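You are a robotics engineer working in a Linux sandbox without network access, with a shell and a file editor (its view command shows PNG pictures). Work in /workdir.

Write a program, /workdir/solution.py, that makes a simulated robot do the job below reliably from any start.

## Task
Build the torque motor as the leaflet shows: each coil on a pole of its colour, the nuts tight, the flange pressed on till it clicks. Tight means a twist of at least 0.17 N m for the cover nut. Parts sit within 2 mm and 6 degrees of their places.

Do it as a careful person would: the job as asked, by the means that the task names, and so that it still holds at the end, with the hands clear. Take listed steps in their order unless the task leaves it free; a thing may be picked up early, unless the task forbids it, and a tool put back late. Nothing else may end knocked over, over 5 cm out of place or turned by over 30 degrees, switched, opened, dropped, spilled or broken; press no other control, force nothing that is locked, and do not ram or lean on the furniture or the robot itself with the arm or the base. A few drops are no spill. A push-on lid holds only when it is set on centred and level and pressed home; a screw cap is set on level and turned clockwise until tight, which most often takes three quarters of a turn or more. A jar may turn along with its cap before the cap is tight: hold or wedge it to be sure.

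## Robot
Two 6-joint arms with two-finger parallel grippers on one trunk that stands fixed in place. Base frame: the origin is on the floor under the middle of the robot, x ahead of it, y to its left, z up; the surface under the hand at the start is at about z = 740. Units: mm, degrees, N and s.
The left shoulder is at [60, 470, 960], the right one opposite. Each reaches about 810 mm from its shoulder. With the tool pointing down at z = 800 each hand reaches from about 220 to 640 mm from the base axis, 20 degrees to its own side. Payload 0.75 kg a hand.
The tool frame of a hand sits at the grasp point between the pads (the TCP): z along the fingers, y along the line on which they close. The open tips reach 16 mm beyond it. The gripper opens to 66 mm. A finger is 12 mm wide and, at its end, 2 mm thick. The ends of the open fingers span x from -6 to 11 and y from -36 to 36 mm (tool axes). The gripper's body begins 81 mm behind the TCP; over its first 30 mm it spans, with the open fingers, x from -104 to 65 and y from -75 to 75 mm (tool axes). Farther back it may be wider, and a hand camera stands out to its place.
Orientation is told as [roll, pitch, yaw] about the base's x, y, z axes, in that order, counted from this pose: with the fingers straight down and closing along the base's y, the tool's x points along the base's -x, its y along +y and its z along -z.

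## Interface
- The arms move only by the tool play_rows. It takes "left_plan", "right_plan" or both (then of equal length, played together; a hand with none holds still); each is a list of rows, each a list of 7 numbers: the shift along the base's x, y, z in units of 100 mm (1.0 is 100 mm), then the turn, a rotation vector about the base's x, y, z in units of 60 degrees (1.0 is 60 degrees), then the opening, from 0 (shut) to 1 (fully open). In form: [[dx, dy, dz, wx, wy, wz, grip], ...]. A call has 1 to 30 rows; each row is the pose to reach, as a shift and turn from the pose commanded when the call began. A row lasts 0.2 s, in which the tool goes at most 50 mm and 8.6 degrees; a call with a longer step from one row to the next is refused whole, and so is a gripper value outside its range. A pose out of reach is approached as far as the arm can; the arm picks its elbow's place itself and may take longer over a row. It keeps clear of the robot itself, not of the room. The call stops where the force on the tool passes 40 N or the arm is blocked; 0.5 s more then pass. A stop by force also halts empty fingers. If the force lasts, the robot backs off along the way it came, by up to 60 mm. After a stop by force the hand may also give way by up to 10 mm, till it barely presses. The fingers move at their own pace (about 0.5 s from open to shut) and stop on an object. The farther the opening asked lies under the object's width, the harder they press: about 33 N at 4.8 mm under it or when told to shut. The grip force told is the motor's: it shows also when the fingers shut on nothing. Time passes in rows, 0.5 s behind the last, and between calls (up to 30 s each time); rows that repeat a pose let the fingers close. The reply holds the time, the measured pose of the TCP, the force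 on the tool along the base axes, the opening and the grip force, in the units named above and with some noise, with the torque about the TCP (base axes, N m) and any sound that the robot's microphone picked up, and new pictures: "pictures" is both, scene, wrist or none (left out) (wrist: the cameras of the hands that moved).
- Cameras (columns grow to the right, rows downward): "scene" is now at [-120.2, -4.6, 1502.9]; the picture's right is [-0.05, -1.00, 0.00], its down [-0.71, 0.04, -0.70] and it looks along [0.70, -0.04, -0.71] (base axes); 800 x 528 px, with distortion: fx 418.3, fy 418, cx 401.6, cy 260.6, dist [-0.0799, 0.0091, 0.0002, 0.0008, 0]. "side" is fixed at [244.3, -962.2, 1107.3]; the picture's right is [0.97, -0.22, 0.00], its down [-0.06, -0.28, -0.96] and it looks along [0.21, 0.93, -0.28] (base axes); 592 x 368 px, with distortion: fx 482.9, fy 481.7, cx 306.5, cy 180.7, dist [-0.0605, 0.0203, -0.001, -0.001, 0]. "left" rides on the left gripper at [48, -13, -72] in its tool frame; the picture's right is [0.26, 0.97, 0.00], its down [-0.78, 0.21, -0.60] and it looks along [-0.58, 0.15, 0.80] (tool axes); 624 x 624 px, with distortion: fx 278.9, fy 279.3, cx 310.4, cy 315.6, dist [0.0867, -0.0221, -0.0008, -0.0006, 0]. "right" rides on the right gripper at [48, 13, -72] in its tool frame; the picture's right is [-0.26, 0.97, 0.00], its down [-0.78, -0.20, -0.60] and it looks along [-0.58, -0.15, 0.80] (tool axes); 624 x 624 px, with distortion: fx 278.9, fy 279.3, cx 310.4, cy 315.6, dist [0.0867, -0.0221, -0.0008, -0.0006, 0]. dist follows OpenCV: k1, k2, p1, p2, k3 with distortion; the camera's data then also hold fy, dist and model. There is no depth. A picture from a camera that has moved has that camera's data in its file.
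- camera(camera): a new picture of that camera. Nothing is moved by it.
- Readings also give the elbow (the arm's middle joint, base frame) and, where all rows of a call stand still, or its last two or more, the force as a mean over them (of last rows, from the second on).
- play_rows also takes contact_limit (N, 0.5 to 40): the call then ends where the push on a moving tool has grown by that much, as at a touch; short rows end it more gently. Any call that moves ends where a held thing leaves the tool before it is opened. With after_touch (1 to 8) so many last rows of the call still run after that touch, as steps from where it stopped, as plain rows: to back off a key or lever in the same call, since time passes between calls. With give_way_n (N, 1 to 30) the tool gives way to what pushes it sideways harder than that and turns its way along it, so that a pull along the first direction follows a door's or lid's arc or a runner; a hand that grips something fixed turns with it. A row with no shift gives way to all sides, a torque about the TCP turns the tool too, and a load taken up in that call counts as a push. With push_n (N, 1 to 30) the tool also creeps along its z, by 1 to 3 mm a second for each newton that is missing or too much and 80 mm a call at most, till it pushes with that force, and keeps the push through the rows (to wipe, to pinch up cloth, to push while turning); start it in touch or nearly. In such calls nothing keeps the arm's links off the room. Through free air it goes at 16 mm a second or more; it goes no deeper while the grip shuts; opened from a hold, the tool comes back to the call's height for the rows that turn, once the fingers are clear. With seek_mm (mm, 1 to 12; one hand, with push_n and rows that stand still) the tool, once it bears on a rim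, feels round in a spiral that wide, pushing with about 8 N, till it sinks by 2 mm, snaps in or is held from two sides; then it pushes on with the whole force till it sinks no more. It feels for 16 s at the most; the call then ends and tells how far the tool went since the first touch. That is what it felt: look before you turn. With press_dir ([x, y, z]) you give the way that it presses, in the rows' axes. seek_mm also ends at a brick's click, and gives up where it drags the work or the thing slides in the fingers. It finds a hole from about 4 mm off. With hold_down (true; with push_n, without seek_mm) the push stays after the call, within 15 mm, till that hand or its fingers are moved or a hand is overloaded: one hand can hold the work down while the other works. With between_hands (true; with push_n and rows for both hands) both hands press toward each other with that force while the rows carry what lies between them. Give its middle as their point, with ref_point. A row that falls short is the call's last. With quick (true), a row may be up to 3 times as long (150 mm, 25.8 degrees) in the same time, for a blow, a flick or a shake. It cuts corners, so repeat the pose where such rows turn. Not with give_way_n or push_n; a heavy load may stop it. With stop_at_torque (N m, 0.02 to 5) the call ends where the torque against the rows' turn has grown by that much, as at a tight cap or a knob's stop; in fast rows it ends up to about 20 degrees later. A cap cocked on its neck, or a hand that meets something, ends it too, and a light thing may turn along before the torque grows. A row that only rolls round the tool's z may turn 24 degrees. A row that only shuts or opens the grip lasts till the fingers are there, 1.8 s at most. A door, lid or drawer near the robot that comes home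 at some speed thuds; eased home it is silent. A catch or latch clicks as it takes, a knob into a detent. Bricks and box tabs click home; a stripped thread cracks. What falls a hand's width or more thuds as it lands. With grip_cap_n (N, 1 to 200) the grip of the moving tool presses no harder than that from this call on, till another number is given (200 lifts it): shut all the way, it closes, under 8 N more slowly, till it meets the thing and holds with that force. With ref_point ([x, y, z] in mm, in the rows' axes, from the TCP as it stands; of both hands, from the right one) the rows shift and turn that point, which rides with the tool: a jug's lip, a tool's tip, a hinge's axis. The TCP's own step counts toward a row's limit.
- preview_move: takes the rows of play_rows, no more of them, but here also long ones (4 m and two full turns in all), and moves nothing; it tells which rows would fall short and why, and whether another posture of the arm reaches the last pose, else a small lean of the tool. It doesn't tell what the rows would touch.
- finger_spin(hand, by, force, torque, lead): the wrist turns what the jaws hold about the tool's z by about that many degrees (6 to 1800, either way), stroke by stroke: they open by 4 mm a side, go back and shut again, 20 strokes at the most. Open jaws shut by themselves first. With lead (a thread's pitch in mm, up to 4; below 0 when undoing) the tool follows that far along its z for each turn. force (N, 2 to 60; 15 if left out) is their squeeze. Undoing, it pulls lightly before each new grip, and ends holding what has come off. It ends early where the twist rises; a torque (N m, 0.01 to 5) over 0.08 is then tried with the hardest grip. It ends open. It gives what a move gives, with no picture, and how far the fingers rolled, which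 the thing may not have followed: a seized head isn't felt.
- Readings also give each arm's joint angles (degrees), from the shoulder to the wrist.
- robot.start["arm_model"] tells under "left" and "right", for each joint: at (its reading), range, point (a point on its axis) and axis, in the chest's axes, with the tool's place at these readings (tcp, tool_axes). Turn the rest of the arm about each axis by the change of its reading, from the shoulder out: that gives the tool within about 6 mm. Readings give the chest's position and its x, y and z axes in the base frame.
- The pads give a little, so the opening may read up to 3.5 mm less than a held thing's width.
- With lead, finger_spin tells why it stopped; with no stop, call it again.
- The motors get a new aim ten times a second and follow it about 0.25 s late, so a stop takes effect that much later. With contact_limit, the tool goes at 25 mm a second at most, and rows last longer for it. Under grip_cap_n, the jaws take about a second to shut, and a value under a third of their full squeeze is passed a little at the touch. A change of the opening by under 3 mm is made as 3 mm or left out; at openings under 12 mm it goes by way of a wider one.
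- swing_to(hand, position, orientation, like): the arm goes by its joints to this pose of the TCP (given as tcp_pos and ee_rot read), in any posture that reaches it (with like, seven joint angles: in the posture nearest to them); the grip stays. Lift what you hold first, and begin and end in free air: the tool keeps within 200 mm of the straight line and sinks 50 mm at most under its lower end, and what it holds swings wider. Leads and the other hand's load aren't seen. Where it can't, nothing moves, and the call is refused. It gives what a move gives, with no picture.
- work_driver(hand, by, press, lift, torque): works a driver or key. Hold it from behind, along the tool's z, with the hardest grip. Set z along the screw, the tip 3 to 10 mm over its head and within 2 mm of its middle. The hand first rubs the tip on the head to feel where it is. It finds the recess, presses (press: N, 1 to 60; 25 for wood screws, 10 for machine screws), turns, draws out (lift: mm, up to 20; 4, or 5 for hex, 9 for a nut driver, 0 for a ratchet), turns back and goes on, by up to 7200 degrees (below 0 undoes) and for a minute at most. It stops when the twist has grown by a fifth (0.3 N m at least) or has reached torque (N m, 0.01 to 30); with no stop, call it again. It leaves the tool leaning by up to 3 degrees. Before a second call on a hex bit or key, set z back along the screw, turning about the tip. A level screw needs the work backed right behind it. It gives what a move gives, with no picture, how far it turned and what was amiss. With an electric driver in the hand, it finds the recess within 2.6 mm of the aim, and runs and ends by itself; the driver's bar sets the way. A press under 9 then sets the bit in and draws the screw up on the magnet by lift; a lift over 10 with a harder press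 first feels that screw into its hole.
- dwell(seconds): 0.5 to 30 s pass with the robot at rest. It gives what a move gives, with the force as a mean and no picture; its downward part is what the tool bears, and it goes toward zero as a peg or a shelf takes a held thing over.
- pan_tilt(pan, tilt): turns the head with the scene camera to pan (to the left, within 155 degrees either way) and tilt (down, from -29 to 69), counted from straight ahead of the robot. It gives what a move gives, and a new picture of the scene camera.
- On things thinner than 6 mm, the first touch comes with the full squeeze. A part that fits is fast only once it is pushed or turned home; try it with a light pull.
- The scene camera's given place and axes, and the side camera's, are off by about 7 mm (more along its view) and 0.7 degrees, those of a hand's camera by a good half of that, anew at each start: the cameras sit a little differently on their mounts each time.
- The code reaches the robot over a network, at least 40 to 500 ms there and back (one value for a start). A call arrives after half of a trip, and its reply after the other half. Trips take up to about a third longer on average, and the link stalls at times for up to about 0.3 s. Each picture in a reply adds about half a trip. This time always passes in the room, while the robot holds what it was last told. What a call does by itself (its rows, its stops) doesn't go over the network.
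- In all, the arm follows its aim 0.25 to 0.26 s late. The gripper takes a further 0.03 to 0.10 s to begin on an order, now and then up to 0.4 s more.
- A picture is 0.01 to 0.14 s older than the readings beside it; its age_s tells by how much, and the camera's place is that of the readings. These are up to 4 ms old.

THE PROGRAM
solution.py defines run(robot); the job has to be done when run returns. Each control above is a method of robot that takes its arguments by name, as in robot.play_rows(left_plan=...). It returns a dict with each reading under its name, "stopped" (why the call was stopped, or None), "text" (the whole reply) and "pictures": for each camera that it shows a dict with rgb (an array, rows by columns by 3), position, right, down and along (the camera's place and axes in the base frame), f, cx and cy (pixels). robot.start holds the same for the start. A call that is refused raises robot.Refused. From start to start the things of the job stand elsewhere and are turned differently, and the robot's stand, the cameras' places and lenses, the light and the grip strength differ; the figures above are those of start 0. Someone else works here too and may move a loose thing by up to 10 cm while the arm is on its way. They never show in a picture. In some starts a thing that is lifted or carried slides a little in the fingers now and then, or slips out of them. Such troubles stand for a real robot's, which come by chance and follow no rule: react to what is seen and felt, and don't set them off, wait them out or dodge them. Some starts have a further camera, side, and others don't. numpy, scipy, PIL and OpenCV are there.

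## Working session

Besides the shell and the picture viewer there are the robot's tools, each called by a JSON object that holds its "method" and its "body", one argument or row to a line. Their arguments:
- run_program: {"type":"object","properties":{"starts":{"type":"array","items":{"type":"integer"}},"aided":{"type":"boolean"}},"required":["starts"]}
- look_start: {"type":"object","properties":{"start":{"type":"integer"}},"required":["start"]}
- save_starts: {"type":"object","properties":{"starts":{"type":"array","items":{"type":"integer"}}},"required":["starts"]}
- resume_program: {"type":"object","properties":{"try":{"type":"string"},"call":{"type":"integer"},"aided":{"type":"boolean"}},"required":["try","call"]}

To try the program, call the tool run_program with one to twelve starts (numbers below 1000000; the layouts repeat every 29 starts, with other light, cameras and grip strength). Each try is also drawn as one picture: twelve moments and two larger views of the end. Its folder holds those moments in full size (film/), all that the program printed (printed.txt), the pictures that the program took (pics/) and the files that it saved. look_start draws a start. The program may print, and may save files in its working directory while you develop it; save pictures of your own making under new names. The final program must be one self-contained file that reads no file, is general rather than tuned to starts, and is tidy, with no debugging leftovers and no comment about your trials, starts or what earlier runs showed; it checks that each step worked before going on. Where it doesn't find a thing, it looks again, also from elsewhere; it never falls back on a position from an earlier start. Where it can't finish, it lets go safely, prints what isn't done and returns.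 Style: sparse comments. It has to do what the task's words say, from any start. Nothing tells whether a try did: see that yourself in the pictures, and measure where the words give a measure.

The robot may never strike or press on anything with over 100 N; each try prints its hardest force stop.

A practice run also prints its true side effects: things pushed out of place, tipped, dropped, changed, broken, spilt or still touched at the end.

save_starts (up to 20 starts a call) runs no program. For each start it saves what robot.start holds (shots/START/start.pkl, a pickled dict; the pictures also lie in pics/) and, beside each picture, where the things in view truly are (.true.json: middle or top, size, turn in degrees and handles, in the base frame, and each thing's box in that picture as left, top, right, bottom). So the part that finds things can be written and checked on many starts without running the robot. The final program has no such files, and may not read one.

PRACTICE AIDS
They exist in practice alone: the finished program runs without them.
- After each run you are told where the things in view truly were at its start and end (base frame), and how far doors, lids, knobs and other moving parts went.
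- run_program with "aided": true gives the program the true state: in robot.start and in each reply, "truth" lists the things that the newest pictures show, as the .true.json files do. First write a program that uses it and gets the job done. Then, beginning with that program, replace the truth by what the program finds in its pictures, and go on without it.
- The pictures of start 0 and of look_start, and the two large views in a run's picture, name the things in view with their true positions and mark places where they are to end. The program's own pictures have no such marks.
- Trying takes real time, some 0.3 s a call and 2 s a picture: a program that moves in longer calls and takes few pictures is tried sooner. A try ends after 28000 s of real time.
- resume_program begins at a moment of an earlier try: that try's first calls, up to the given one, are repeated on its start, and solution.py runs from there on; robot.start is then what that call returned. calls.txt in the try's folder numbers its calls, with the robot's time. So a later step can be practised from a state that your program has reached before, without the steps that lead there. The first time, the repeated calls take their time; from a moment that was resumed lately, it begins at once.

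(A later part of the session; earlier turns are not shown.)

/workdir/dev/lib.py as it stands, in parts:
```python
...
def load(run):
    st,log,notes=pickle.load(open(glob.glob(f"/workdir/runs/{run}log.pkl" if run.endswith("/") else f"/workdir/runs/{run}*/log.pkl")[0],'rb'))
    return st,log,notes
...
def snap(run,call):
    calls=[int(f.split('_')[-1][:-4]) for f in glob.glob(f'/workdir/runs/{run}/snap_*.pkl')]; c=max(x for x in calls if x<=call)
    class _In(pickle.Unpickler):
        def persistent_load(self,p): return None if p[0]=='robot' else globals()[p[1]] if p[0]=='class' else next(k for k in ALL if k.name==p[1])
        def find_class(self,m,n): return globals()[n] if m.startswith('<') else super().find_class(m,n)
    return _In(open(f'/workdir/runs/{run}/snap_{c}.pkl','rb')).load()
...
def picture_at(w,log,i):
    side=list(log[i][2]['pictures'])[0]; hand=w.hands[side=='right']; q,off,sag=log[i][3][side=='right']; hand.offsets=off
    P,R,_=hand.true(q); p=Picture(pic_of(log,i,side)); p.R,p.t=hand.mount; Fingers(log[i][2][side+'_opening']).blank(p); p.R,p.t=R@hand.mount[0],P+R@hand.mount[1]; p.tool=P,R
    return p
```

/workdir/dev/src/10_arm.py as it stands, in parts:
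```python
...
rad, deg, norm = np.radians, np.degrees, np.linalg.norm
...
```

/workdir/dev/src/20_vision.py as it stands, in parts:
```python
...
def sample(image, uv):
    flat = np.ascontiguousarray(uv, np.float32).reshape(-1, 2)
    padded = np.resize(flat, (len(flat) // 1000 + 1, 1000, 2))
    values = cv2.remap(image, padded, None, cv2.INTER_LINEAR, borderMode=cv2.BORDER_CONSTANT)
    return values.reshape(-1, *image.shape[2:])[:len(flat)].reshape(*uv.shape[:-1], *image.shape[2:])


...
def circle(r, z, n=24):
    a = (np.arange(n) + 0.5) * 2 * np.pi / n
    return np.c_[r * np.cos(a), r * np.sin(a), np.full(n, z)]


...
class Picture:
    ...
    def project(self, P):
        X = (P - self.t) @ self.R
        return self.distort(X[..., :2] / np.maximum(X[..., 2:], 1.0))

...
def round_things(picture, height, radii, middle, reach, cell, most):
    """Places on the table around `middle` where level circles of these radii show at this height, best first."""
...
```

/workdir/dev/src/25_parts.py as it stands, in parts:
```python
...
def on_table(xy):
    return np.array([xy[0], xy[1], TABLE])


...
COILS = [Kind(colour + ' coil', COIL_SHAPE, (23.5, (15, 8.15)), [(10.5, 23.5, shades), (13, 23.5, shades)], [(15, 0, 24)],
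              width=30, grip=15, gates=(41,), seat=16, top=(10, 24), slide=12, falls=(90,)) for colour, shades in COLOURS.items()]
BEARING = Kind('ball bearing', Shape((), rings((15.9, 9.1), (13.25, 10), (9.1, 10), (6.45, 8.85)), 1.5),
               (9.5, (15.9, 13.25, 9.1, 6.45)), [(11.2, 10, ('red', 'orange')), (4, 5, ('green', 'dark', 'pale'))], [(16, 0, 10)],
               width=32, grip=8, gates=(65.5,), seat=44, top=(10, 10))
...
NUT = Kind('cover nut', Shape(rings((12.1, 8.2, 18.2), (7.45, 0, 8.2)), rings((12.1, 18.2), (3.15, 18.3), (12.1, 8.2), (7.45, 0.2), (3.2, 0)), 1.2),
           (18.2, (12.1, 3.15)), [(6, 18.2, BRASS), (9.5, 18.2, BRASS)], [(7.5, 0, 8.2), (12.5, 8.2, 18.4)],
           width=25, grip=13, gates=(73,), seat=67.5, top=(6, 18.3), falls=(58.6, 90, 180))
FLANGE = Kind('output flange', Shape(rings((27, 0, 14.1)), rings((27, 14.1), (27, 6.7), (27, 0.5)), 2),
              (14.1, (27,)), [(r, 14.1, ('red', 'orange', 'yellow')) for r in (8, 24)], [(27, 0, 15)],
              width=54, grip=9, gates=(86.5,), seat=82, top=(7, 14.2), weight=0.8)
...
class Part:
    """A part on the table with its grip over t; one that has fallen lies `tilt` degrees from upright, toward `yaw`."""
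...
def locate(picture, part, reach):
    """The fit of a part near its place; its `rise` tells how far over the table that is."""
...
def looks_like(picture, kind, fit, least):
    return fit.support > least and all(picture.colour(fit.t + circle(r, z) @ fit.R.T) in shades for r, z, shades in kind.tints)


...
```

View /tmp/c.png

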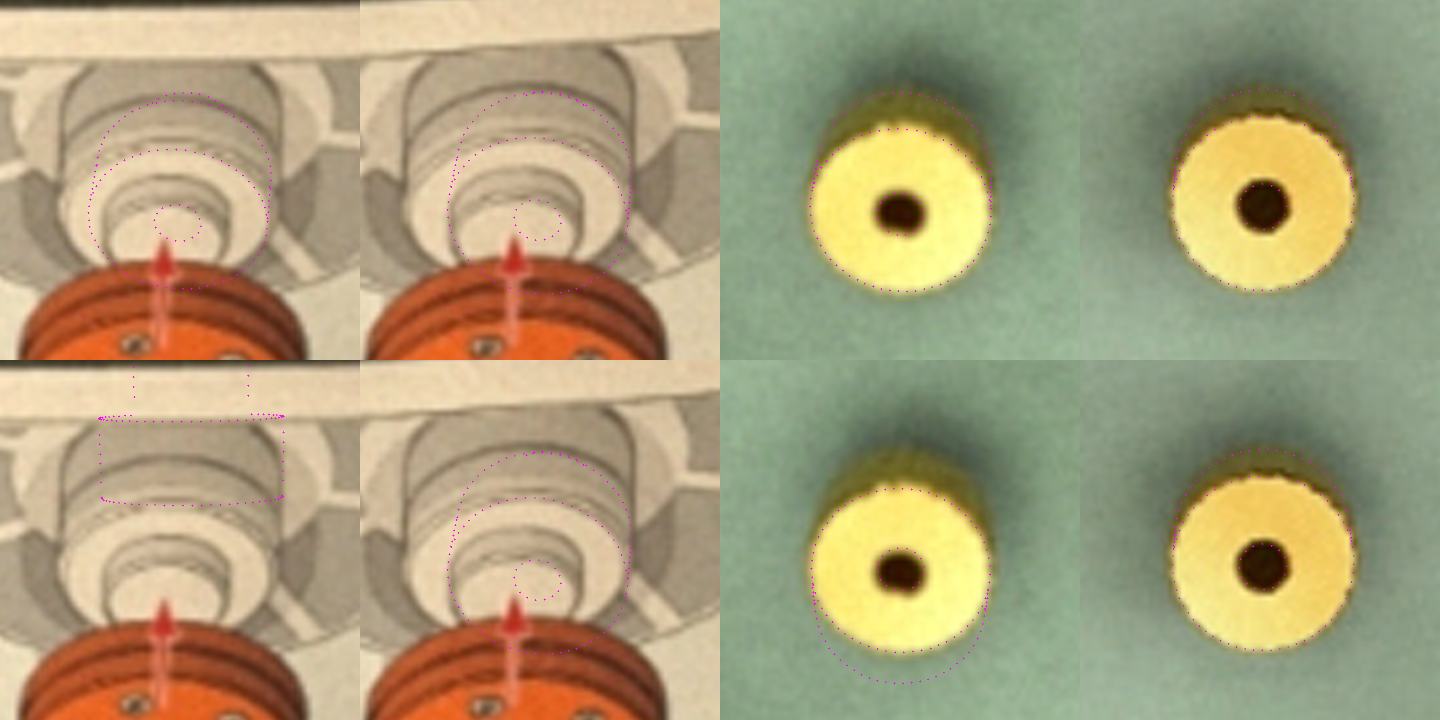

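```bash
cd /workdir; grep -h "map +" runs/025_start36/out.txt | cut -c1-200 | tail -5; awk -F'[][ ]' '$2>=549 && $2<=566' runs/025_start36/out.txt | cut -c1-170; cat > /tmp/f.py <<'E'
exec(open('/workdir/dev/lib.py').read())
import re,time
res=[]; L=pickle.load(open('dev/layouts.pkl','rb'))
runs=sorted(glob.glob('runs/025*')+glob.glob('runs/024*'))
for run in runs[int(sys.argv[1])::2]:
    run=run[5:]; st,log,notes=load(run+'/'); w=snap(run,100); mt=w.motor.t; ref={}
    def tint(p,P):
        uv=p.project(P); lab=sample(p.lab,uv)[sample(p.free,uv)>.99]; return lab[:,1:]/(lab[:,:1]+16)*70
    for n in notes:
        if n[1].startswith('find') and n[2] and n[0]<40:
            p=picture_at(w,log,n[2][0]); ref.setdefault(n[2][1],[]).append(np.median(tint(p,mt+circle(100,0,48)),0))
    print(run,{k:np.array(v).round(0).tolist()[::2] for k,v in ref.items()},flush=True)
    idx=[i for i,l in enumerate(log) if l[2]['pictures'] and l[0]=='play_rows' and l[2][list(l[2]['pictures'])[0]+'_opening']>64 and l[2][list(l[2]['pictures'])[0]+'_tcp_pos'][2]>850]
    for i in idx[:18]+idx[18::3]:
        side=list(log[i][2]['pictures'])[0]; w=snap(run,max(i,60)); p=picture_at(w,log,i); P,R=p.tool; mid=P+R[:,2]*(740-P[2])/R[2,2]+[60,0,0]
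        for kinds,most in ((COILS,10),([NUT],8),([BEARING],3),([FLANGE],3)):
            for t in round_things(p,*kinds[0].face,mid,220,1.5,most):
                if norm(t-mt)<75+kinds[0].radius: continue
                f=locate(p,Part(kinds[0],t),3)
                for k in kinds:
                    if f.in_view>.55 and looks_like(p,k,f,.5):
                        d=norm(tint(p,on_table(f.t)+circle(k.radius+8,0,48))-np.median(ref[side],0),axis=1)
                        res.append((k.name,f.t,f.support,f.rise,d,norm(f.t-p.t),run,i,mt))
pickle.dump(res,open(f'/tmp/r{sys.argv[1]}.pkl','wb'))
E
python /tmp/f.py 0 > /tmp/o0 & python /tmp/f.py 1 > /tmp/o1; wait; cat /tmp/o0 /tmp/o1 | cut -c1-200
```

```text
[28 69s]   map + [('cover nut', 572, -9), ('magnet rotor', 301, -183), ('cover nut', 450, -50), ('ball bearing', 520, -71)] - []
[30 73s]   map + [('motor cover', 528, -254)] - []
[35 84s]   map + [('cover nut', 633, 121), ('yellow coil', 351, 275), ('blue coil', 581, 177), ('red coil', 600, 246), ('blue coil', 299, 180)] - []
[37 88s]   map + [('red coil', 545, 395), ('output flange', 516, 283), ('yellow coil', 298, 316)] - []
[63 135s]   map + [('cover nut', 705, 236)] - []
[550 1150s]   sight motor stator t [447.52  99.28 740.56] tilt [0.02 0.03] yaw 32.7 sup 0.57/271 
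[550 1150s] measured cover nut 61.3 [ 0.13  0.45 -0.62] tilt 1.6 sup 0.70/120
[550 1150s] ===== cover nut
[550 1150s]   plan cover nut left lean 34 take -20 give -80 cost 23.1 [704.9  235.61] seat [ 0. 70.  0.] cpu 3.1
[552 1158s]   confirm cover nut left True [704.9  235.61] [-0.23 -0.65]
[552 1158s]   plan cover nut left lean 34 take -20 give -80 cost 23.1 [704.67 234.96] seat [ 0. 70.  0.] cpu 1.5
[554 1165s]   locate NONE
[554 1165s]   plan cover nut left lean 34 take -40 give -80 cost 25.2 [704.67 234.96] seat [ 0. 70.  0.] cpu 3.2
[556 1172s]   confirm cover nut left True [704.67 234.96] [15.93  1.23]
[556 1172s]   plan cover nut left lean 40 take -30 give -90 cost 29.8 [720.6  236.18] SPOT [291.49 180.66 740.  ] cpu 1.9
[558 1179s]   locate NONE
[558 1179s]   plan cover nut right lean 34 take 40 give 100 cost 26.9 [571.65  -8.88] SPOT [303.49  60.66 740.  ] cpu 3.8
[562 1195s]   confirm cover nut right True [571.65  -8.88] [-1.27  0.37]
[562 1195s]   plan cover nut right lean 34 take 40 give 100 cost 27.5 [570.38  -8.51] SPOT [303.49  60.66 740.  ] cpu 1.3
[564 1201s]   locate cover nut t [569.62  -8.39 740.46] tilt [ 0.31 -0.49] yaw -0.0 sup 0.93/136 
[565 1203s]   settle 0.8 0 [-0.31  1.1   3.26] [ 0.12  0.06 -0.23]
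024_start30 {'right': [[-8.0, 12.0], [-7.0, 12.0], [-8.0, 12.0]], 'left': [[-9.0, 9.0], [-10.0, 10.0]]}
024_start32 {'left': [[-10.0, 7.0], [-10.0, 7.0], [-11.0, 7.0]], 'right': [[-12.0, 7.0], [-11.0, 6.0]]}
024_start34 {'right': [[-11.0, 11.0], [-10.0, 11.0], [-11.0, 11.0]], 'left': [[-9.0, 11.0], [-9.0, 11.0]]}
024_start37 {'right': [[-8.0, 13.0], [-8.0, 14.0], [-8.0, 13.0]], 'left': [[-9.0, 11.0], [-10.0, 11.0]]}
024_start41 {'left': [[-9.0, 10.0], [-9.0, 10.0]], 'right': [[-10.0, 9.0], [-10.0, 9.0], [-10.0, 9.0]]}
024_start45 {'right': [[-11.0, 14.0], [-11.0, 14.0], [-11.0, 14.0]], 'left': [[-11.0, 11.0], [-11.0, 11.0]]}
025_start36 {'left': [[-9.0, 15.0], [-9.0, 15.0]], 'right': [[-10.0, 14.0], [-10.0, 14.0], [-10.0, 14.0]]}
025_start46 {'right': [[-10.0, 12.0], [-10.0, 12.0], [-10.0, 12.0]], 'left': [[-11.0, 11.0], [-11.0, 11.0]]}
025_start49 {'left': [[-11.0, 10.0], [-11.0, 10.0]], 'right': [[-12.0, 11.0], [-11.0, 11.0], [-11.0, 11.0]]}
025_start52 {'right': [[-9.0, 8.0], [-10.0, 9.0], [-9.0, 8.0]], 'left': [[-11.0, 7.0], [-11.0, 7.0]]}
025_start55 {'right': [[-10.0, 9.0], [-10.0, 9.0], [-10.0, 9.0]], 'left': [[-10.0, 8.0], [-10.0, 8.0]]}
025_start59 {'right': [[-13.0, 10.0], [-13.0, 10.0], [-13.0, 10.0]], 'left': [[-9.0, 12.0], [-10.0, 12.0]]}
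024_start31 {'left': [[-9.0, 12.0], [-9.0, 13.0]], 'right': [[-10.0, 14.0], [-10.0, 14.0], [-10.0, 14.0]]}
024_start33 {'right': [[-9.0, 14.0], [-10.0, 15.0], [-10.0, 15.0]], 'left': [[-10.0, 14.0], [-10.0, 15.0]]}
024_start35 {'right': [[-9.0, 12.0], [-9.0, 12.0], [-9.0, 12.0]], 'left': [[-10.0, 11.0], [-11.0, 10.0]]}
024_start39 {'right': [[-12.0, 9.0], [-11.0, 9.0], [-12.0, 9.0]], 'left': [[-11.0, 8.0], [-11.0, 8.0]]}
024_start42 {'left': [[-10.0, 9.0], [-11.0, 10.0], [-12.0, 10.0]], 'right': [[-10.0, 8.0], [-10.0, 8.0]]}
024_start54 {'left': [[-10.0, 13.0], [-10.0, 14.0]], 'right': [[-11.0, 13.0], [-11.0, 12.0], [-11.0, 13.0]]}
025_start44 {'right': [[-10.0, 10.0], [-10.0, 9.0], [-10.0, 9.0]], 'left': [[-11.0, 8.0], [-11.0, 8.0]]}
025_start47 {'left': [[-7.0, 15.0], [-7.0, 15.0], [-7.0, 14.0]], 'right': [[-8.0, 13.0], [-8.0, 13.0]]}
025_start51 {'right': [[-12.0, 10.0], [-12.0, 9.0], [-13.0, 10.0]], 'left': [[-11.0, 11.0], [-12.0, 11.0]]}
025_start53 {'right': [[-11.0, 6.0], [-12.0, 6.0], [-12.0, 6.0]], 'left': [[-12.0, 8.0], [-12.0, 8.0]]}
025_start56 {'left': [[-8.0, 13.0], [-8.0, 13.0]], 'right': [[-9.0, 11.0], [-9.0, 11.0], [-9.0, 11.0]]}
025_start64 {'right': [[-11.0, 11.0], [-11.0, 11.0], [-11.0, 11.0]], 'left': [[-11.0, 11.0], [-11.0, 11.0]]}
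```

```bash
cd /workdir; ls; ls dev dev/src; wc -l dev/src/*.py; cat dev/build.sh; ls runs | tail -20
```

```text
dev
pics
runs
shots
solution.py
start0
dev:
an1.py
an2.py
an3.py
an4.py
an5.py
an6.py
build.sh
calls.py
crop.py
debug.py
exp_seq.py
explib.py
explib2.py
geo2.py
geo_finger.py
geo_finger2.py
geo_finger3.py
geo_parts.py
geo_stator.py
ins_stats.py
kin.py
lag.py
layouts.pkl
lib.py
lib0.py
src
src_v1
src_v2
src_v3
src_v4
test_plan.py
vis0.py

dev/src:
10_arm.py
20_vision.py
25_parts.py
30_hand.py
40_motor.py
50_plan.py
60_work.py
  335 dev/src/10_arm.py
  211 dev/src/20_vision.py
  165 dev/src/25_parts.py
  163 dev/src/30_hand.py
  149 dev/src/40_motor.py
  179 dev/src/50_plan.py
  544 dev/src/60_work.py
 1746 total
#!/bin/sh
# build.sh final | dev [experiment.py]
cd /workdir
if [ "$1" = final ]; then cat dev/src/*.py > solution.py; else cat dev/src/*.py dev/debug.py $2 > solution.py; fi
python -c "import ast;ast.parse(open('/workdir/solution.py').read())"
024_start35
024_start37
024_start39
024_start41
024_start42
024_start45
024_start54
025_start36
025_start44
025_start46
025_start47
025_start49
025_start51
025_start52
025_start53
025_start55
025_start56
025_start59
025_start64
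026_start64
```

```bash
cd /workdir; cat dev/src/10_arm.py dev/src/20_vision.py
```

```text
"""Builds the torque motor: coils, bearing, rotor, cover, nuts and flange, in the leaflet's order."""
import itertools
from contextlib import suppress
from dataclasses import dataclass

import cv2
import numpy as np
from scipy.spatial.transform import Rotation

rad, deg, norm = np.radians, np.degrees, np.linalg.norm
EYE = np.eye(3)
UP = EYE[2]
FLAT = np.array([1.0, 1.0, 0.0])
DOWN = np.diag([-1.0, 1.0, -1.0])
TABLE = 740.0


class Trouble(Exception):
    """A step did not work out."""


class Stopped(Trouble):
    """A move ended before its last row."""


class Overload(Stopped):
    """A move ended at the force limit, which the joints' friction alone can trip far out."""


def turn(v):
    return cv2.Rodrigues(np.array(v, float))[0]


def rotvec(R):
    v = np.array([R[2, 1] - R[1, 2], R[0, 2] - R[2, 0], R[1, 0] - R[0, 1]]) / 2
    cosine = (np.trace(R) - 1) / 2
    if cosine < -0.9:
        return Rotation.from_matrix(R).as_rotvec()
    return v * np.arctan2(norm(v), cosine) / (norm(v) + 1e-15)


def wrap(a, period=2 * np.pi):
    return (a + period / 2) % period - period / 2


def bearing_of(v):
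    return np.arctan2(v[1], v[0])


def polar(r, a, z=0.0):
    return np.array([r * np.cos(a), r * np.sin(a), z])


def attitude(heading, lean=0.0):
    """Tool axes with the hand camera facing `heading` and the fingers leaning that way."""
    return turn(UP * heading) @ turn([0, -lean, 0]) @ DOWN


def heading_of(R):
    return bearing_of(np.cross(R[:, 1], UP))


def righting(axis, tilt=0):
    """The smallest turn that leaves `axis` so many degrees from the vertical."""
    v = np.cross(axis, UP)
    return turn(v / (norm(v) + 1e-12) * (np.arctan2(norm(v), axis[2]) - rad(tilt)))


def slant(axis):
    return deg(np.arccos(np.clip(axis[2], -1, 1)))


def between(a, b, share):
    return a[0] + (b[0] - a[0]) * share, turn(rotvec(b[1] @ a[1].T) * share) @ a[1]


# ---------------------------------------------------------------- arms

JOINTS = [0, 1, 3, 4, 5, 6]
FRICTION = rad([0.12, 0.6, 0.35, 0.09, 0.14, 0.15])
FRICTION_PER_MM = rad([0, 0.001, 0, 0, 0, 0])
SAG_PER_MM = rad([0, 0.0027, 0.0012, 0, 0.0013, 0])
YIELD_PER_NMM = rad(1e-3 / np.array([2.0, 2.3, 5.0, 0.6, 2.0, 0.3]))
SCATTER = rad([0.08, 0.16, 0.25, 0.12, 0.2, 0.16])
SUBSETS = [list(s) for n in range(1, 7) for s in itertools.combinations(range(6), n)]
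SHOULDER = np.eye(6)[1]
FULL_OPEN = 66.0
FOREHAND = 200.0
UPPER_ARM, FOREARM = 306.0, 300.0
MOST_STRETCH = 597.0
MOST_STRAIN = 11.7


class Link:
    """The robot with its newest readings."""

    def __init__(self, robot):
        self.robot, self.reading, self.arms = robot, dict(robot.start), []
        self.clicks = 0

    def call(self, name, **arguments):
        try:
            reply = getattr(self.robot, name)(**arguments)
        except self.robot.Refused as refusal:
            raise Trouble(f'{name} was refused: {refusal}')
        self.reading.update(reply)
        self.clicks += any(sound in str(reply.get('heard')) for sound in ('click', 'snap'))
        for arm in self.arms:
            arm.update()
            arm.aim = None if reply.get('stopped') else arm.aim
        if reply.get('stopped'):
            raise (Overload if 'force' in reply['stopped'] or 'blocked' in reply['stopped'] else Stopped)(reply['stopped'])
        return reply


class Arm:
    """One arm, steered joint by joint so that friction, sag and encoder offsets are made up for."""

    def __init__(self, link, side):
        self.link, self.side = link, side
        model = link.reading['arm_model'][side]
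        chest = np.array(link.reading['chest position'])
        self.zero = rad(np.array(model['at'])[JOINTS])
        self.limits = rad(np.array(model['range'])[JOINTS])
        self.points = np.array(model['point'])[JOINTS] + chest
        self.axes = np.array(model['axis'])[JOINTS]
        self.axes /= norm(self.axes, axis=1)[:, None]
        self.home = (np.array(model['tcp']) + chest, Rotation.from_matrix(np.array(model['tool_axes']).T).as_matrix())
        self.shoulder = self.points[1]
        self.offsets = np.zeros(6)
        self.sag = np.zeros(6)
        self.load = 0.0
        self.grip = 1.0
        self.aim = None
        self.update()

    def forward(self, q):
        R, t, axes, points = EYE, np.zeros(3), np.empty((6, 3)), np.empty((6, 3))
        for i, (a, p, angle) in enumerate(zip(self.axes, self.points, q - self.zero)):
            axes[i], points[i] = R @ a, R @ p + t
            R = R @ turn(a * angle)
            t = points[i] - R @ p
        P = R @ self.home[0] + t
        return P, R @ self.home[1], np.vstack([np.cross(axes, P - points).T, axes.T])

    def true(self, q):
        return self.forward(q + self.offsets)

    def inverse(self, P, R, q=None):
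        """Joint readings at which the tool is truly at (P, R), or None."""
        if q is None:
            waist = self.outward(P - FOREHAND * R[:, 2])
            q = np.array([waist, 0.4, 1.4, 0, 1.2, wrap(waist - heading_of(R))])
        weights = np.array([1, 1, 1, 1e4, 1e4, 1e4])
        for n in range(30):
            p, r, J = self.true(q)
            e = np.r_[P - p, rotvec(R @ r.T)]
            if norm(e[:3]) < 0.02 and norm(e[3:]) < (1e-4 if n < 15 else 0.03):
                inside = (q > self.limits[:, 0] + rad([3, 3, 14, 3, 3, 3])) & (q < self.limits[:, 1] - rad([3, 0, 3, 3, 3, 3]))
                return q if inside.all() else None
            d = np.linalg.solve(J.T @ (J * weights[:, None]) + 30 * np.eye(6), J.T @ (e * weights))
            q = q + d / max(1.0, np.abs(d).max() / 0.4)
        return None

    def update(self):
        r, side = self.link.reading, self.side
        told = rad(np.array(r[side + '_joint angles'])[JOINTS])
        P, R, J = self.forward(told)
        seen = Rotation.from_euler('xyz', r[side + '_ee_rot'], degrees=True).as_matrix() @ DOWN
        e = np.r_[(r[side + '_tcp_pos'] - P) / 100, rotvec(seen @ R.T), np.zeros(6)]
        self.q = told + np.linalg.lstsq(np.vstack([J[:3] / 100, J[3:], np.eye(6)]), e, rcond=None)[0]
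        self.P, self.R, self.J = self.true(self.q)
        self.opening = r[side + '_opening']
        self.torque = np.array(r[side + '_ft_torque'])

    def outward(self, P):
        return bearing_of(P[:2] - self.shoulder[:2])

    def stretch(self, P, R):
        return norm(P - FOREHAND * R[:, 2] - self.shoulder)

    def elevation(self, P, R):
        """The upper arm's angle above the level."""
        wrist = P - FOREHAND * R[:, 2] - self.shoulder
        cosine = (UPPER_ARM ** 2 + wrist @ wrist - FOREARM ** 2) / (2 * UPPER_ARM * norm(wrist))
        return np.arcsin(wrist[2] / norm(wrist)) + np.arccos(min(cosine, 1))

    def wrist_bend(self, P, R):
        """Degrees between the forearm and the tool."""
        wrist, elevation = P - FOREHAND * R[:, 2], self.elevation(P, R)
        elbow = self.shoulder + UPPER_ARM * polar(np.cos(elevation), self.outward(wrist), np.sin(elevation))
        return deg(np.arccos(np.clip((wrist - elbow) @ R[:, 2] / FOREARM, -1, 1)))

    def shoulder_room(self, P, R):
        """Degrees by which the shoulder could still sink."""
        return deg(self.limits[1, 1] - self.zero[1] + self.offsets[1] + self.elevation(P, R) - self.elevation(*self.home))

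    def strain(self, P, R, load):
        """Gravity's torque on the shoulder in N m; near MOST_STRAIN the shoulder can hardly lift."""
        wrist, tool = (norm((point - self.shoulder)[:2]) for point in (P - FOREHAND * R[:, 2], P))
        return (8.27 * UPPER_ARM * np.cos(self.elevation(P, R)) + 8.65 * wrist + (5.2 + load) * tool) / 1000

    def raised(self, P, R, floor):
        """The point P lifted to the height `floor` and drawn in as far as the arm's length needs."""
        wrist = np.r_[P[:2], max(P[2], floor)] - FOREHAND * R[:, 2] - self.shoulder
        wrist[:2] *= min(1.0, np.sqrt(MOST_STRETCH ** 2 - wrist[2] ** 2) / norm(wrist[:2]))
        return wrist + FOREHAND * R[:, 2] + self.shoulder

    def order(self, q, way=0.0, push=0.0):
        """The pose to ask for, so that joints turning the given ways come to q and press down with `push`."""
        lever = -self.forward(q)[2][2]
        lead = way * (FRICTION + FRICTION_PER_MM * lever)
        return self.forward(q + lead - self.sag + lever * (YIELD_PER_NMM * (push - self.load) - SAG_PER_MM))[:2]

    def resync(self):
        """Gives an absolute aim, as the aim is not known at the start or after a stop."""
        P, R = self.order(self.q)
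        angles = Rotation.from_matrix(R @ DOWN).as_euler('xyz', degrees=True)
        self.link.call('swing_to', hand=self.side, position=P.tolist(), orientation=angles.tolist(),
                       like=np.insert(deg(self.q), 2, 0.0).tolist())
        self.aim = P, R

    def play(self, aims, opening=None, pictures='none', **options):
        """Sets the opening, then plays the poses as rows."""
        if self.aim is None:
            self.resync()
        steps, last = [self.aim] if opening is not None or not aims else [], self.aim
        if opening is not None:
            self.grip = float(np.clip(opening / FULL_OPEN, 0, 1))
        for aim in aims:
            n = int(max(norm(aim[0] - last[0]) / 44, deg(norm(rotvec(aim[1] @ last[1].T))) / 8.2)) + 1
            steps += [between(last, aim, (k + 1) / n) for k in range(n)]
            last = aim
        for i in range(0, len(steps), 30):
            (P0, R0), part = self.aim, steps[i:i + 30]
            rows = [[*np.round(np.r_[(P - P0) / 100, deg(rotvec(R @ R0.T)) / 60], 7).tolist(), self.grip] for P, R in part]
            self.link.call('play_rows', **{self.side + '_plan': rows}, pictures=pictures, **options)
            self.aim = part[-1]

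    def follow(self, path, learn=True, slower=1, **options):
        """Runs through joint targets, each joint aimed ahead by its friction."""
        start, last, aims = self.q, self.q, []
        for q in path:
            way = np.where(np.abs(q - last) > rad(0.02), np.sign(q - last), 0)
            climb = rad(max(0.35, 3 * (MOST_STRAIN - self.strain(*self.true(last)[:2], self.load))))
            rows = slower * max(1, int(np.ceil((last[1] - q[1]) / climb)))
            aims += [self.order(step, way) for step in np.linspace(last, q, rows + 1)[1:]]
            last = q
        self.play(aims, **options)
        if learn and np.abs(self.q - last).max() < rad(1.5):
            miss = np.clip(self.q - last, -rad(0.6), rad(0.6))
            self.sag += miss * np.where((way == 0) | (np.abs(self.q - start) < rad(0.04)), 0.08, 0.15)

    def persist(self, plan, **options):
        """Follows a planned path, and after an overload once more and slowly."""
        try:
            self.follow(self.eased(plan()), **options)
        except Overload:
            self.follow(self.eased(plan()), slower=3, **options)

    def line(self, waypoints, speed):
        """Joint targets along straight lines through true poses, `speed` mm a row."""
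        path, q, last = [], self.q, (self.P, self.R)
        for pose in waypoints:
            n = int(max(norm(pose[0] - last[0]) / speed, deg(norm(rotvec(pose[1] @ last[1].T))) / 7.6)) + 1
            for k in range(n):
                q = self.inverse(*between(last, pose, (k + 1) / n), q)
                if q is None:
                    raise Trouble(f'the {self.side} arm cannot reach {np.round(pose[0])}')
                path.append(q)
            last = pose
        return path

    def eased(self, path):
        before = path[-2] if len(path) > 1 else self.q
        long = norm(self.true(path[-1])[0] - self.true(before)[0]) > 12
        return path[:-1] + [0.75 * path[-1] + 0.25 * before] * int(long) + path[-1:]

    def go(self, P, R, speed=25.0, **options):
        self.persist(lambda: self.line([(P, R)], speed), **options)

    def lift(self, height, speed=10.0):
        P, R = self.raised(self.P, self.R, self.P[2] + height), self.R
        for _ in range(4):
            if self.P[2] < P[2] - 0.35 * height:
                self.go(P, R, speed)

    def route(self, P, R, floor):
        """Up to the height `floor`, over to (P, R) joint by joint, and down."""
        path = self.line([(self.raised(self.P, self.R, floor), self.R)], 25) if self.P[2] < floor - 8 else []
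        first, end = path[-1] if path else self.q, self.inverse(P, R)
        above = self.inverse(self.raised(P, R, floor), R, end)
        if end is None or above is None:
            raise Trouble(f'the {self.side} arm cannot reach {np.round(P)}')
        n = int(max(np.abs(above - first).max() / rad(7), norm(self.true(above)[0] - self.true(first)[0]) / 36)) + 1
        for q in np.linspace(first, above, n + 1)[1:]:
            p, r, _ = self.true(q)
            higher = self.inverse(self.raised(p, r, floor), r, q) if p[2] < floor - 8 else q
            path.append(q if higher is None else higher)
        if P[2] < floor:
            path += list(np.linspace(above, end, int((floor - P[2]) / 18) + 2)[1:])
        return path

    def travel(self, P, R, floor, **options):
        self.persist(lambda: self.route(P, R, floor), **options)

    def jacobian(self, tip):
        return np.vstack([self.J[:3] + np.cross(self.J[3:].T, self.R @ tip).T, self.J[3:]])

    def nudge(self, tip, depth, shift=np.zeros(3), spin=0.0):
        """Moves the tool point `tip` by `depth` with the shoulder alone, and by `shift` and `spin` without the elbow."""
        J, joints = self.jacobian(tip), np.eye(6)[[0, 1, 3, 4, 5]]
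        weights = np.diag([1, 1, 1, 25, 25, 60])
        d = np.linalg.lstsq(weights @ J @ joints.T, weights @ np.r_[shift, 0, 0, spin], rcond=None)[0] @ joints
        q = self.q + d - SHOULDER * depth / J[2, 1]
        with suppress(Overload):
            self.follow([(self.q + q) / 2] * int(norm(shift) > 3) + [q], learn=False)

    def settle(self, P, R, tip, side=0.5, height=1.5, tilt=0.8, spin=3.0, tries=12, along=UP):
        """Nudges as few joints as needed until the tool point `tip` is where it is in the pose (P, R)."""
        weights = np.diag(1 / np.array([side, side, height, rad(tilt), rad(tilt), rad(spin)]))
        weights[:2, 2] = -along[:2] / along[2] / side
        for attempt in range(tries + 1):
            e = weights @ np.r_[P + R @ tip - self.P - self.R @ tip, rotvec(R @ self.R.T)]
            off = max(norm(e[:2]), abs(e[2]), norm(e[3:5]), abs(e[5]))
            if off < max(1, 2 * attempt / tries) or attempt == tries:
                return off
            J, options = weights @ self.jacobian(tip), []
            for s in SUBSETS:
                d = np.linalg.solve(J[:, s].T @ J[:, s] + 200 * np.eye(len(s)), J[:, s].T @ e)
                risk = np.minimum((J[:, s] ** 2).sum(0) * SCATTER[s] ** 2, 2.0).sum()
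                options.append((norm(e - J[:, s] @ d) ** 2 + 0.15 * risk, s, d))
            _, s, d = min(options, key=lambda o: o[0])
            with suppress(Overload):
                self.follow([self.q + d @ np.eye(6)[s]])


# ---------------------------------------------------------------- pictures and shapes

def sample(image, uv):
    flat = np.ascontiguousarray(uv, np.float32).reshape(-1, 2)
    padded = np.resize(flat, (len(flat) // 1000 + 1, 1000, 2))
    values = cv2.remap(image, padded, None, cv2.INTER_LINEAR, borderMode=cv2.BORDER_CONSTANT)
    return values.reshape(-1, *image.shape[2:])[:len(flat)].reshape(*uv.shape[:-1], *image.shape[2:])


def grid(*axes):
    return np.stack(np.meshgrid(*axes, indexing='ij'), -1).reshape(-1, len(axes))


def circle(r, z, n=24):
    a = (np.arange(n) + 0.5) * 2 * np.pi / n
    return np.c_[r * np.cos(a), r * np.sin(a), np.full(n, z)]


def span(reach, step):
    return np.arange(-int(reach / step), int(reach / step) + 1) * float(step)


def grain_of(lab):
    """Per pixel, the direction of its edge as a doubled angle, with a length of up to 1."""
    gx, gy = (cv2.Sobel(lab, -1, dx, 1 - dx, scale=1 / 8) for dx in (1, 0))
    xx, yy, xy = (cv2.GaussianBlur((a * b).sum(2), (0, 0), 0.8) for a, b in ((gx, gx), (gy, gy), (gx, gy)))
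    return np.dstack([xx - yy, 2 * xy]) / (xx + yy + 6)[..., None]


class Picture:
    """A camera picture with its lens, its pose (R, t) and the pixels that nothing of the robot hides."""

    def __init__(self, data):
        self.focal = np.array([data['f'], data.get('fy', data['f'])])
        self.centre = np.array([data['cx'], data['cy']])
        self.lens = np.array(data.get('dist', np.zeros(5)), float)
        self.R = Rotation.from_matrix(np.array([data['right'], data['down'], data['along']]).T).as_matrix()
        self.t = np.array(data['position'], float)
        self.lab = cv2.GaussianBlur(cv2.cvtColor(np.asarray(data['rgb'], np.float32) / 255, cv2.COLOR_RGB2Lab), (0, 0), 0.7)
        self.free = np.pad(np.ones(np.array(self.lab.shape[:2]) - 8, np.float32), 4)
        self.grain = grain_of(self.lab)
        self.blurred = {0: self.grain}

    def distort(self, x):
        k1, k2, p1, p2, k3 = self.lens
        a, b = x[..., 0], x[..., 1]
        r2 = np.minimum(a * a + b * b, 3.0)
        gain = 1 + r2 * (k1 + r2 * (k2 + r2 * k3))
        bent = [a * gain + 2 * p1 * a * b + p2 * (r2 + 2 * a * a), b * gain + p1 * (r2 + 2 * b * b) + 2 * p2 * a * b]
        return np.stack(bent, -1) * self.focal + self.centre

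    def project(self, P):
        X = (P - self.t) @ self.R
        return self.distort(X[..., :2] / np.maximum(X[..., 2:], 1.0))

    def blank(self, P):
        """Takes the outline of these points out of what may be looked at."""
        mask = np.zeros(self.free.shape, np.uint8)
        pixels = self.project(P[(P - self.t) @ self.R[:, 2] > 12]).round().astype(np.int32)
        cv2.fillConvexPoly(mask, cv2.convexHull(pixels), 1)
        self.free[cv2.dilate(mask, np.ones((9, 9))) > 0] = 0

    def colour(self, P):
        """The name of the colour that most of these points have."""
        uv = self.project(P)
        lab = sample(self.lab, uv)[sample(self.free, uv) > 0.99]
        if len(lab) < 4:
            return None
        light, a, b = np.median(lab, 0)
        if np.hypot(a, b) < 16:
            return 'dark' if light < 55 else 'pale'
        return ['green', 'blue', 'red', 'orange', 'yellow', 'green'][np.digitize(deg(np.arctan2(b, a)), [-140, -30, 53, 80, 116])]

    def outline(self, P, T):
        """Pixels and unit normals of edge points P with tangents T."""
        uv = self.project(P)
        d = self.project(P + 0.1 * T) - uv
        return uv, d[..., ::-1] * [1, -1] / (norm(d, axis=-1, keepdims=True) + 1e-9)

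    def agreement(self, uv, normals, blur=0):
        """Per point, how well the picture's edges run the expected way: 1 along, 0 no edge, -1 across."""
        if blur not in self.blurred:
            self.blurred[blur] = cv2.GaussianBlur(self.grain, (0, 0), blur)
        x, y = normals[..., 0], normals[..., 1]
        grain = sample(self.blurred[blur], uv)
        return (grain[..., 0] * (x * x - y * y) + grain[..., 1] * 2 * x * y) * sample(self.free, uv)

    def edges(self, uv, normals, reach):
        """Shift along each normal to the best colour edge, and that edge's strength."""
        steps = np.arange(-reach - 1, reach + 1.01, 0.5)
        across = uv[:, None] + steps[:, None] * normals[:, None]
        along = normals[:, None, ::-1] * [1, -1]
        profile = sum(sample(self.lab, across + k * along) for k in (-1, 0, 1)) / 3
        slope, steps = norm(profile[:, 2:] - profile[:, :-2], axis=2), steps[1:-1]
        peak = (slope[:, 1:-1] >= slope[:, :-2]) & (slope[:, 1:-1] > slope[:, 2:])
        merit = peak * np.sqrt(slope[:, 1:-1]) * np.exp(-0.5 * (steps[1:-1] / reach) ** 2)
        k, i = merit.argmax(1) + 1, np.arange(len(uv))
        a, b, c = slope[i, k - 1], slope[i, k], slope[i, k + 1]
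        return steps[k] + 0.5 * np.clip(0.5 * (a - c) / np.minimum(a - 2 * b + c, -1e-6), -1, 1), b * peak.any(1)


def hidden(P, eye, solids):
    """Which points lie behind upright cylinders (x, y, radius, bottom, top)."""
    x, y, r, z0, z1 = np.reshape(solids, (-1, 5)).T
    d = eye - P
    ox, oy, dz = P[:, :1] - x, P[:, 1:2] - y, np.where(np.abs(d[:, 2:]) < 1e-6, 1e-6, d[:, 2:])
    a, b = (d[:, :2] ** 2).sum(1, keepdims=True) + 1e-9, ox * d[:, :1] + oy * d[:, 1:2]
    root = np.sqrt(np.maximum(b * b - a * (ox * ox + oy * oy - (r - 0.15) ** 2), 0))
    za, zb = (z0 + 0.15 - P[:, 2:]) / dz, (z1 - 0.15 - P[:, 2:]) / dz
    near = np.maximum(np.maximum((-b - root) / a, np.minimum(za, zb)), 0)
    return (np.minimum(np.minimum((-b + root) / a, np.maximum(za, zb)), 1) > near).any(1)


class Shape:
    """Upright cylinders (x, y, radius, bottom, top) and the circles (x, y, radius, height) that show on them."""

    def __init__(self, solids=(), circles=(), spacing=2.5, masks=()):
        self.solids, self.circles, self.spacing = list(solids), list(circles), spacing
        self.masks = self.solids + list(masks)

    def points(self, eye):
        """Edge points seen from `eye`, with their tangents."""
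        P, T = [], []
        for x, y, r, z in self.circles:
            rim = circle(1, 0, int(np.clip(2 * np.pi * r / self.spacing, 8, 120)))
            P.append(r * rim + [x, y, z])
            T.append(np.cross(UP, rim))
        for x, y, r, z0, z1 in self.solids:
            d = eye[:2] - [x, y]
            heights = np.arange(z0 + 2, z1 - 1.5, self.spacing)
            for sign in (-1, 1) if norm(d) > 1.2 * r else ():
                P.append(polar(r, bearing_of(d) + sign * np.arccos(r / norm(d))) + [x, y, 0] + heights[:, None] * UP)
                T.append(np.tile(UP, (len(heights), 1)))
        P, T = np.vstack(P), np.vstack(T)
        seen = ~hidden(P, eye, self.masks)
        return P[seen], T[seen]


def placed(picture, shape, R, t):
    P, T = shape.points((picture.t - t) @ R)
    return P @ R.T + t, T @ R.T


def search(picture, shape, R, t, shifts, blur=0):
    """How well the shape's edges show with it shifted by each of `shifts`."""
    P, T = placed(picture, shape, R, t)
    uv, normals = picture.outline(P, T)
    scores = [picture.agreement(picture.project(P + part[:, None]), normals, blur).mean(1)
              for part in np.array_split(shifts, len(shifts) * len(P) // 40000 + 1)]
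    return np.concatenate(scores)


class Fit:
    """A shape's pose refined on the picture's edges; `doubt` is the prior spread (mm, degrees) along `axes`."""

    def __init__(self, picture, shape, R, t, doubt, axes=EYE, reaches=(4, 3, 2, 2), pivot=(0, 0, 0)):
        basis = np.kron(np.eye(2), axes) * np.r_[doubt[:3], rad(doubt[3:])]
        total = np.zeros(6)
        self.R, self.t, self.support, self.count, self.in_view = R, t, 0.0, 0, 0.0
        for reach in reaches:
            P, T = placed(picture, shape, self.R, self.t)
            uv, normals = picture.outline(P, T)
            free = sample(picture.free, uv) > 0.99
            if free.sum() < 12:
                self.support = 0.0
                return
            P, uv, normals = P[free], uv[free], normals[free]
            shift, strength = picture.edges(uv, normals, reach)
            middle = self.t + self.R @ pivot
            moves = np.stack([((picture.project(P + 0.05 * e) - uv) * normals).sum(1) / 0.05 for e in EYE], 1)
            J = np.c_[moves, np.cross(P - middle, moves)]
            A, step = J @ basis, np.zeros(6)
            for _ in range(5):
                miss = shift - A @ step
                weight = np.clip(strength / 4 - 0.4, 0, 1) / (1 + (miss / (reach / 4)) ** 2) ** 2 / (reach / 4) ** 2
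                step = np.linalg.solve(A.T @ (A * weight[:, None]) + np.eye(6), A.T @ (weight * shift) - total)
            total += step
            move = basis @ step
            self.R = turn(move[3:]) @ self.R
            self.t = middle + move[:3] - self.R @ pivot
            self.support = np.mean((np.abs(miss) < np.maximum(0.8, 0.15 * norm(moves, axis=1))) & (strength > 2.5))
            self.count, self.in_view = len(P), free.mean()
            self.information = J.T @ (J * weight[:, None])


def peaks(score, xs, ys, least, most):
    i, j = np.nonzero((score == cv2.dilate(score, np.ones((9, 9)))) & (score > least))
    return [np.array([xs[i[k]], ys[j[k]], TABLE]) for k in np.argsort(-score[i, j])[:most]]


def blots(picture, middle, reach):
    """Places on the table around `middle` whose colour is not the table's."""
    xs, ys = (x + span(reach, 3) for x in middle[:2])
    uv = picture.project(grid(xs, ys, [TABLE + 14])).reshape(len(xs), len(ys), 2)
    tint, free = sample(picture.lab, uv)[..., 1:], sample(picture.free, uv) > 0.99
    odd = np.minimum(norm(tint - np.median(tint[free], 0), axis=2), 30) * free
    return peaks(cv2.GaussianBlur(odd, (0, 0), 2.5) - cv2.GaussianBlur(odd, (0, 0), 7), xs, ys, 5, 30)


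def round_things(picture, height, radii, middle, reach, cell, most):
    """Places on the table around `middle` where level circles of these radii show at this height, best first."""
    xs, ys = (x + span(reach, cell) for x in middle[:2])
    uv = picture.project(grid(xs, ys, [TABLE + height])).reshape(len(xs), len(ys), 2)
    grain = grain_of(sample(picture.lab, uv)) * cv2.erode(sample(picture.free, uv), np.ones((3, 3)))[..., None]
    x, y = np.meshgrid(*[span(max(radii) + 3 * cell, cell)] * 2)
    ring = sum(np.exp(-0.5 * ((np.hypot(x, y) - r) / (0.8 * cell)) ** 2) for r in radii)
    waves = [ring * wave(2 * np.arctan2(y, x)) / ring.sum() for wave in (np.cos, np.sin)]
    score = sum(cv2.filter2D(grain[..., k], -1, waves[k], borderType=cv2.BORDER_CONSTANT) for k in (0, 1))
    return peaks(score, xs, ys, 0.3, most)
```

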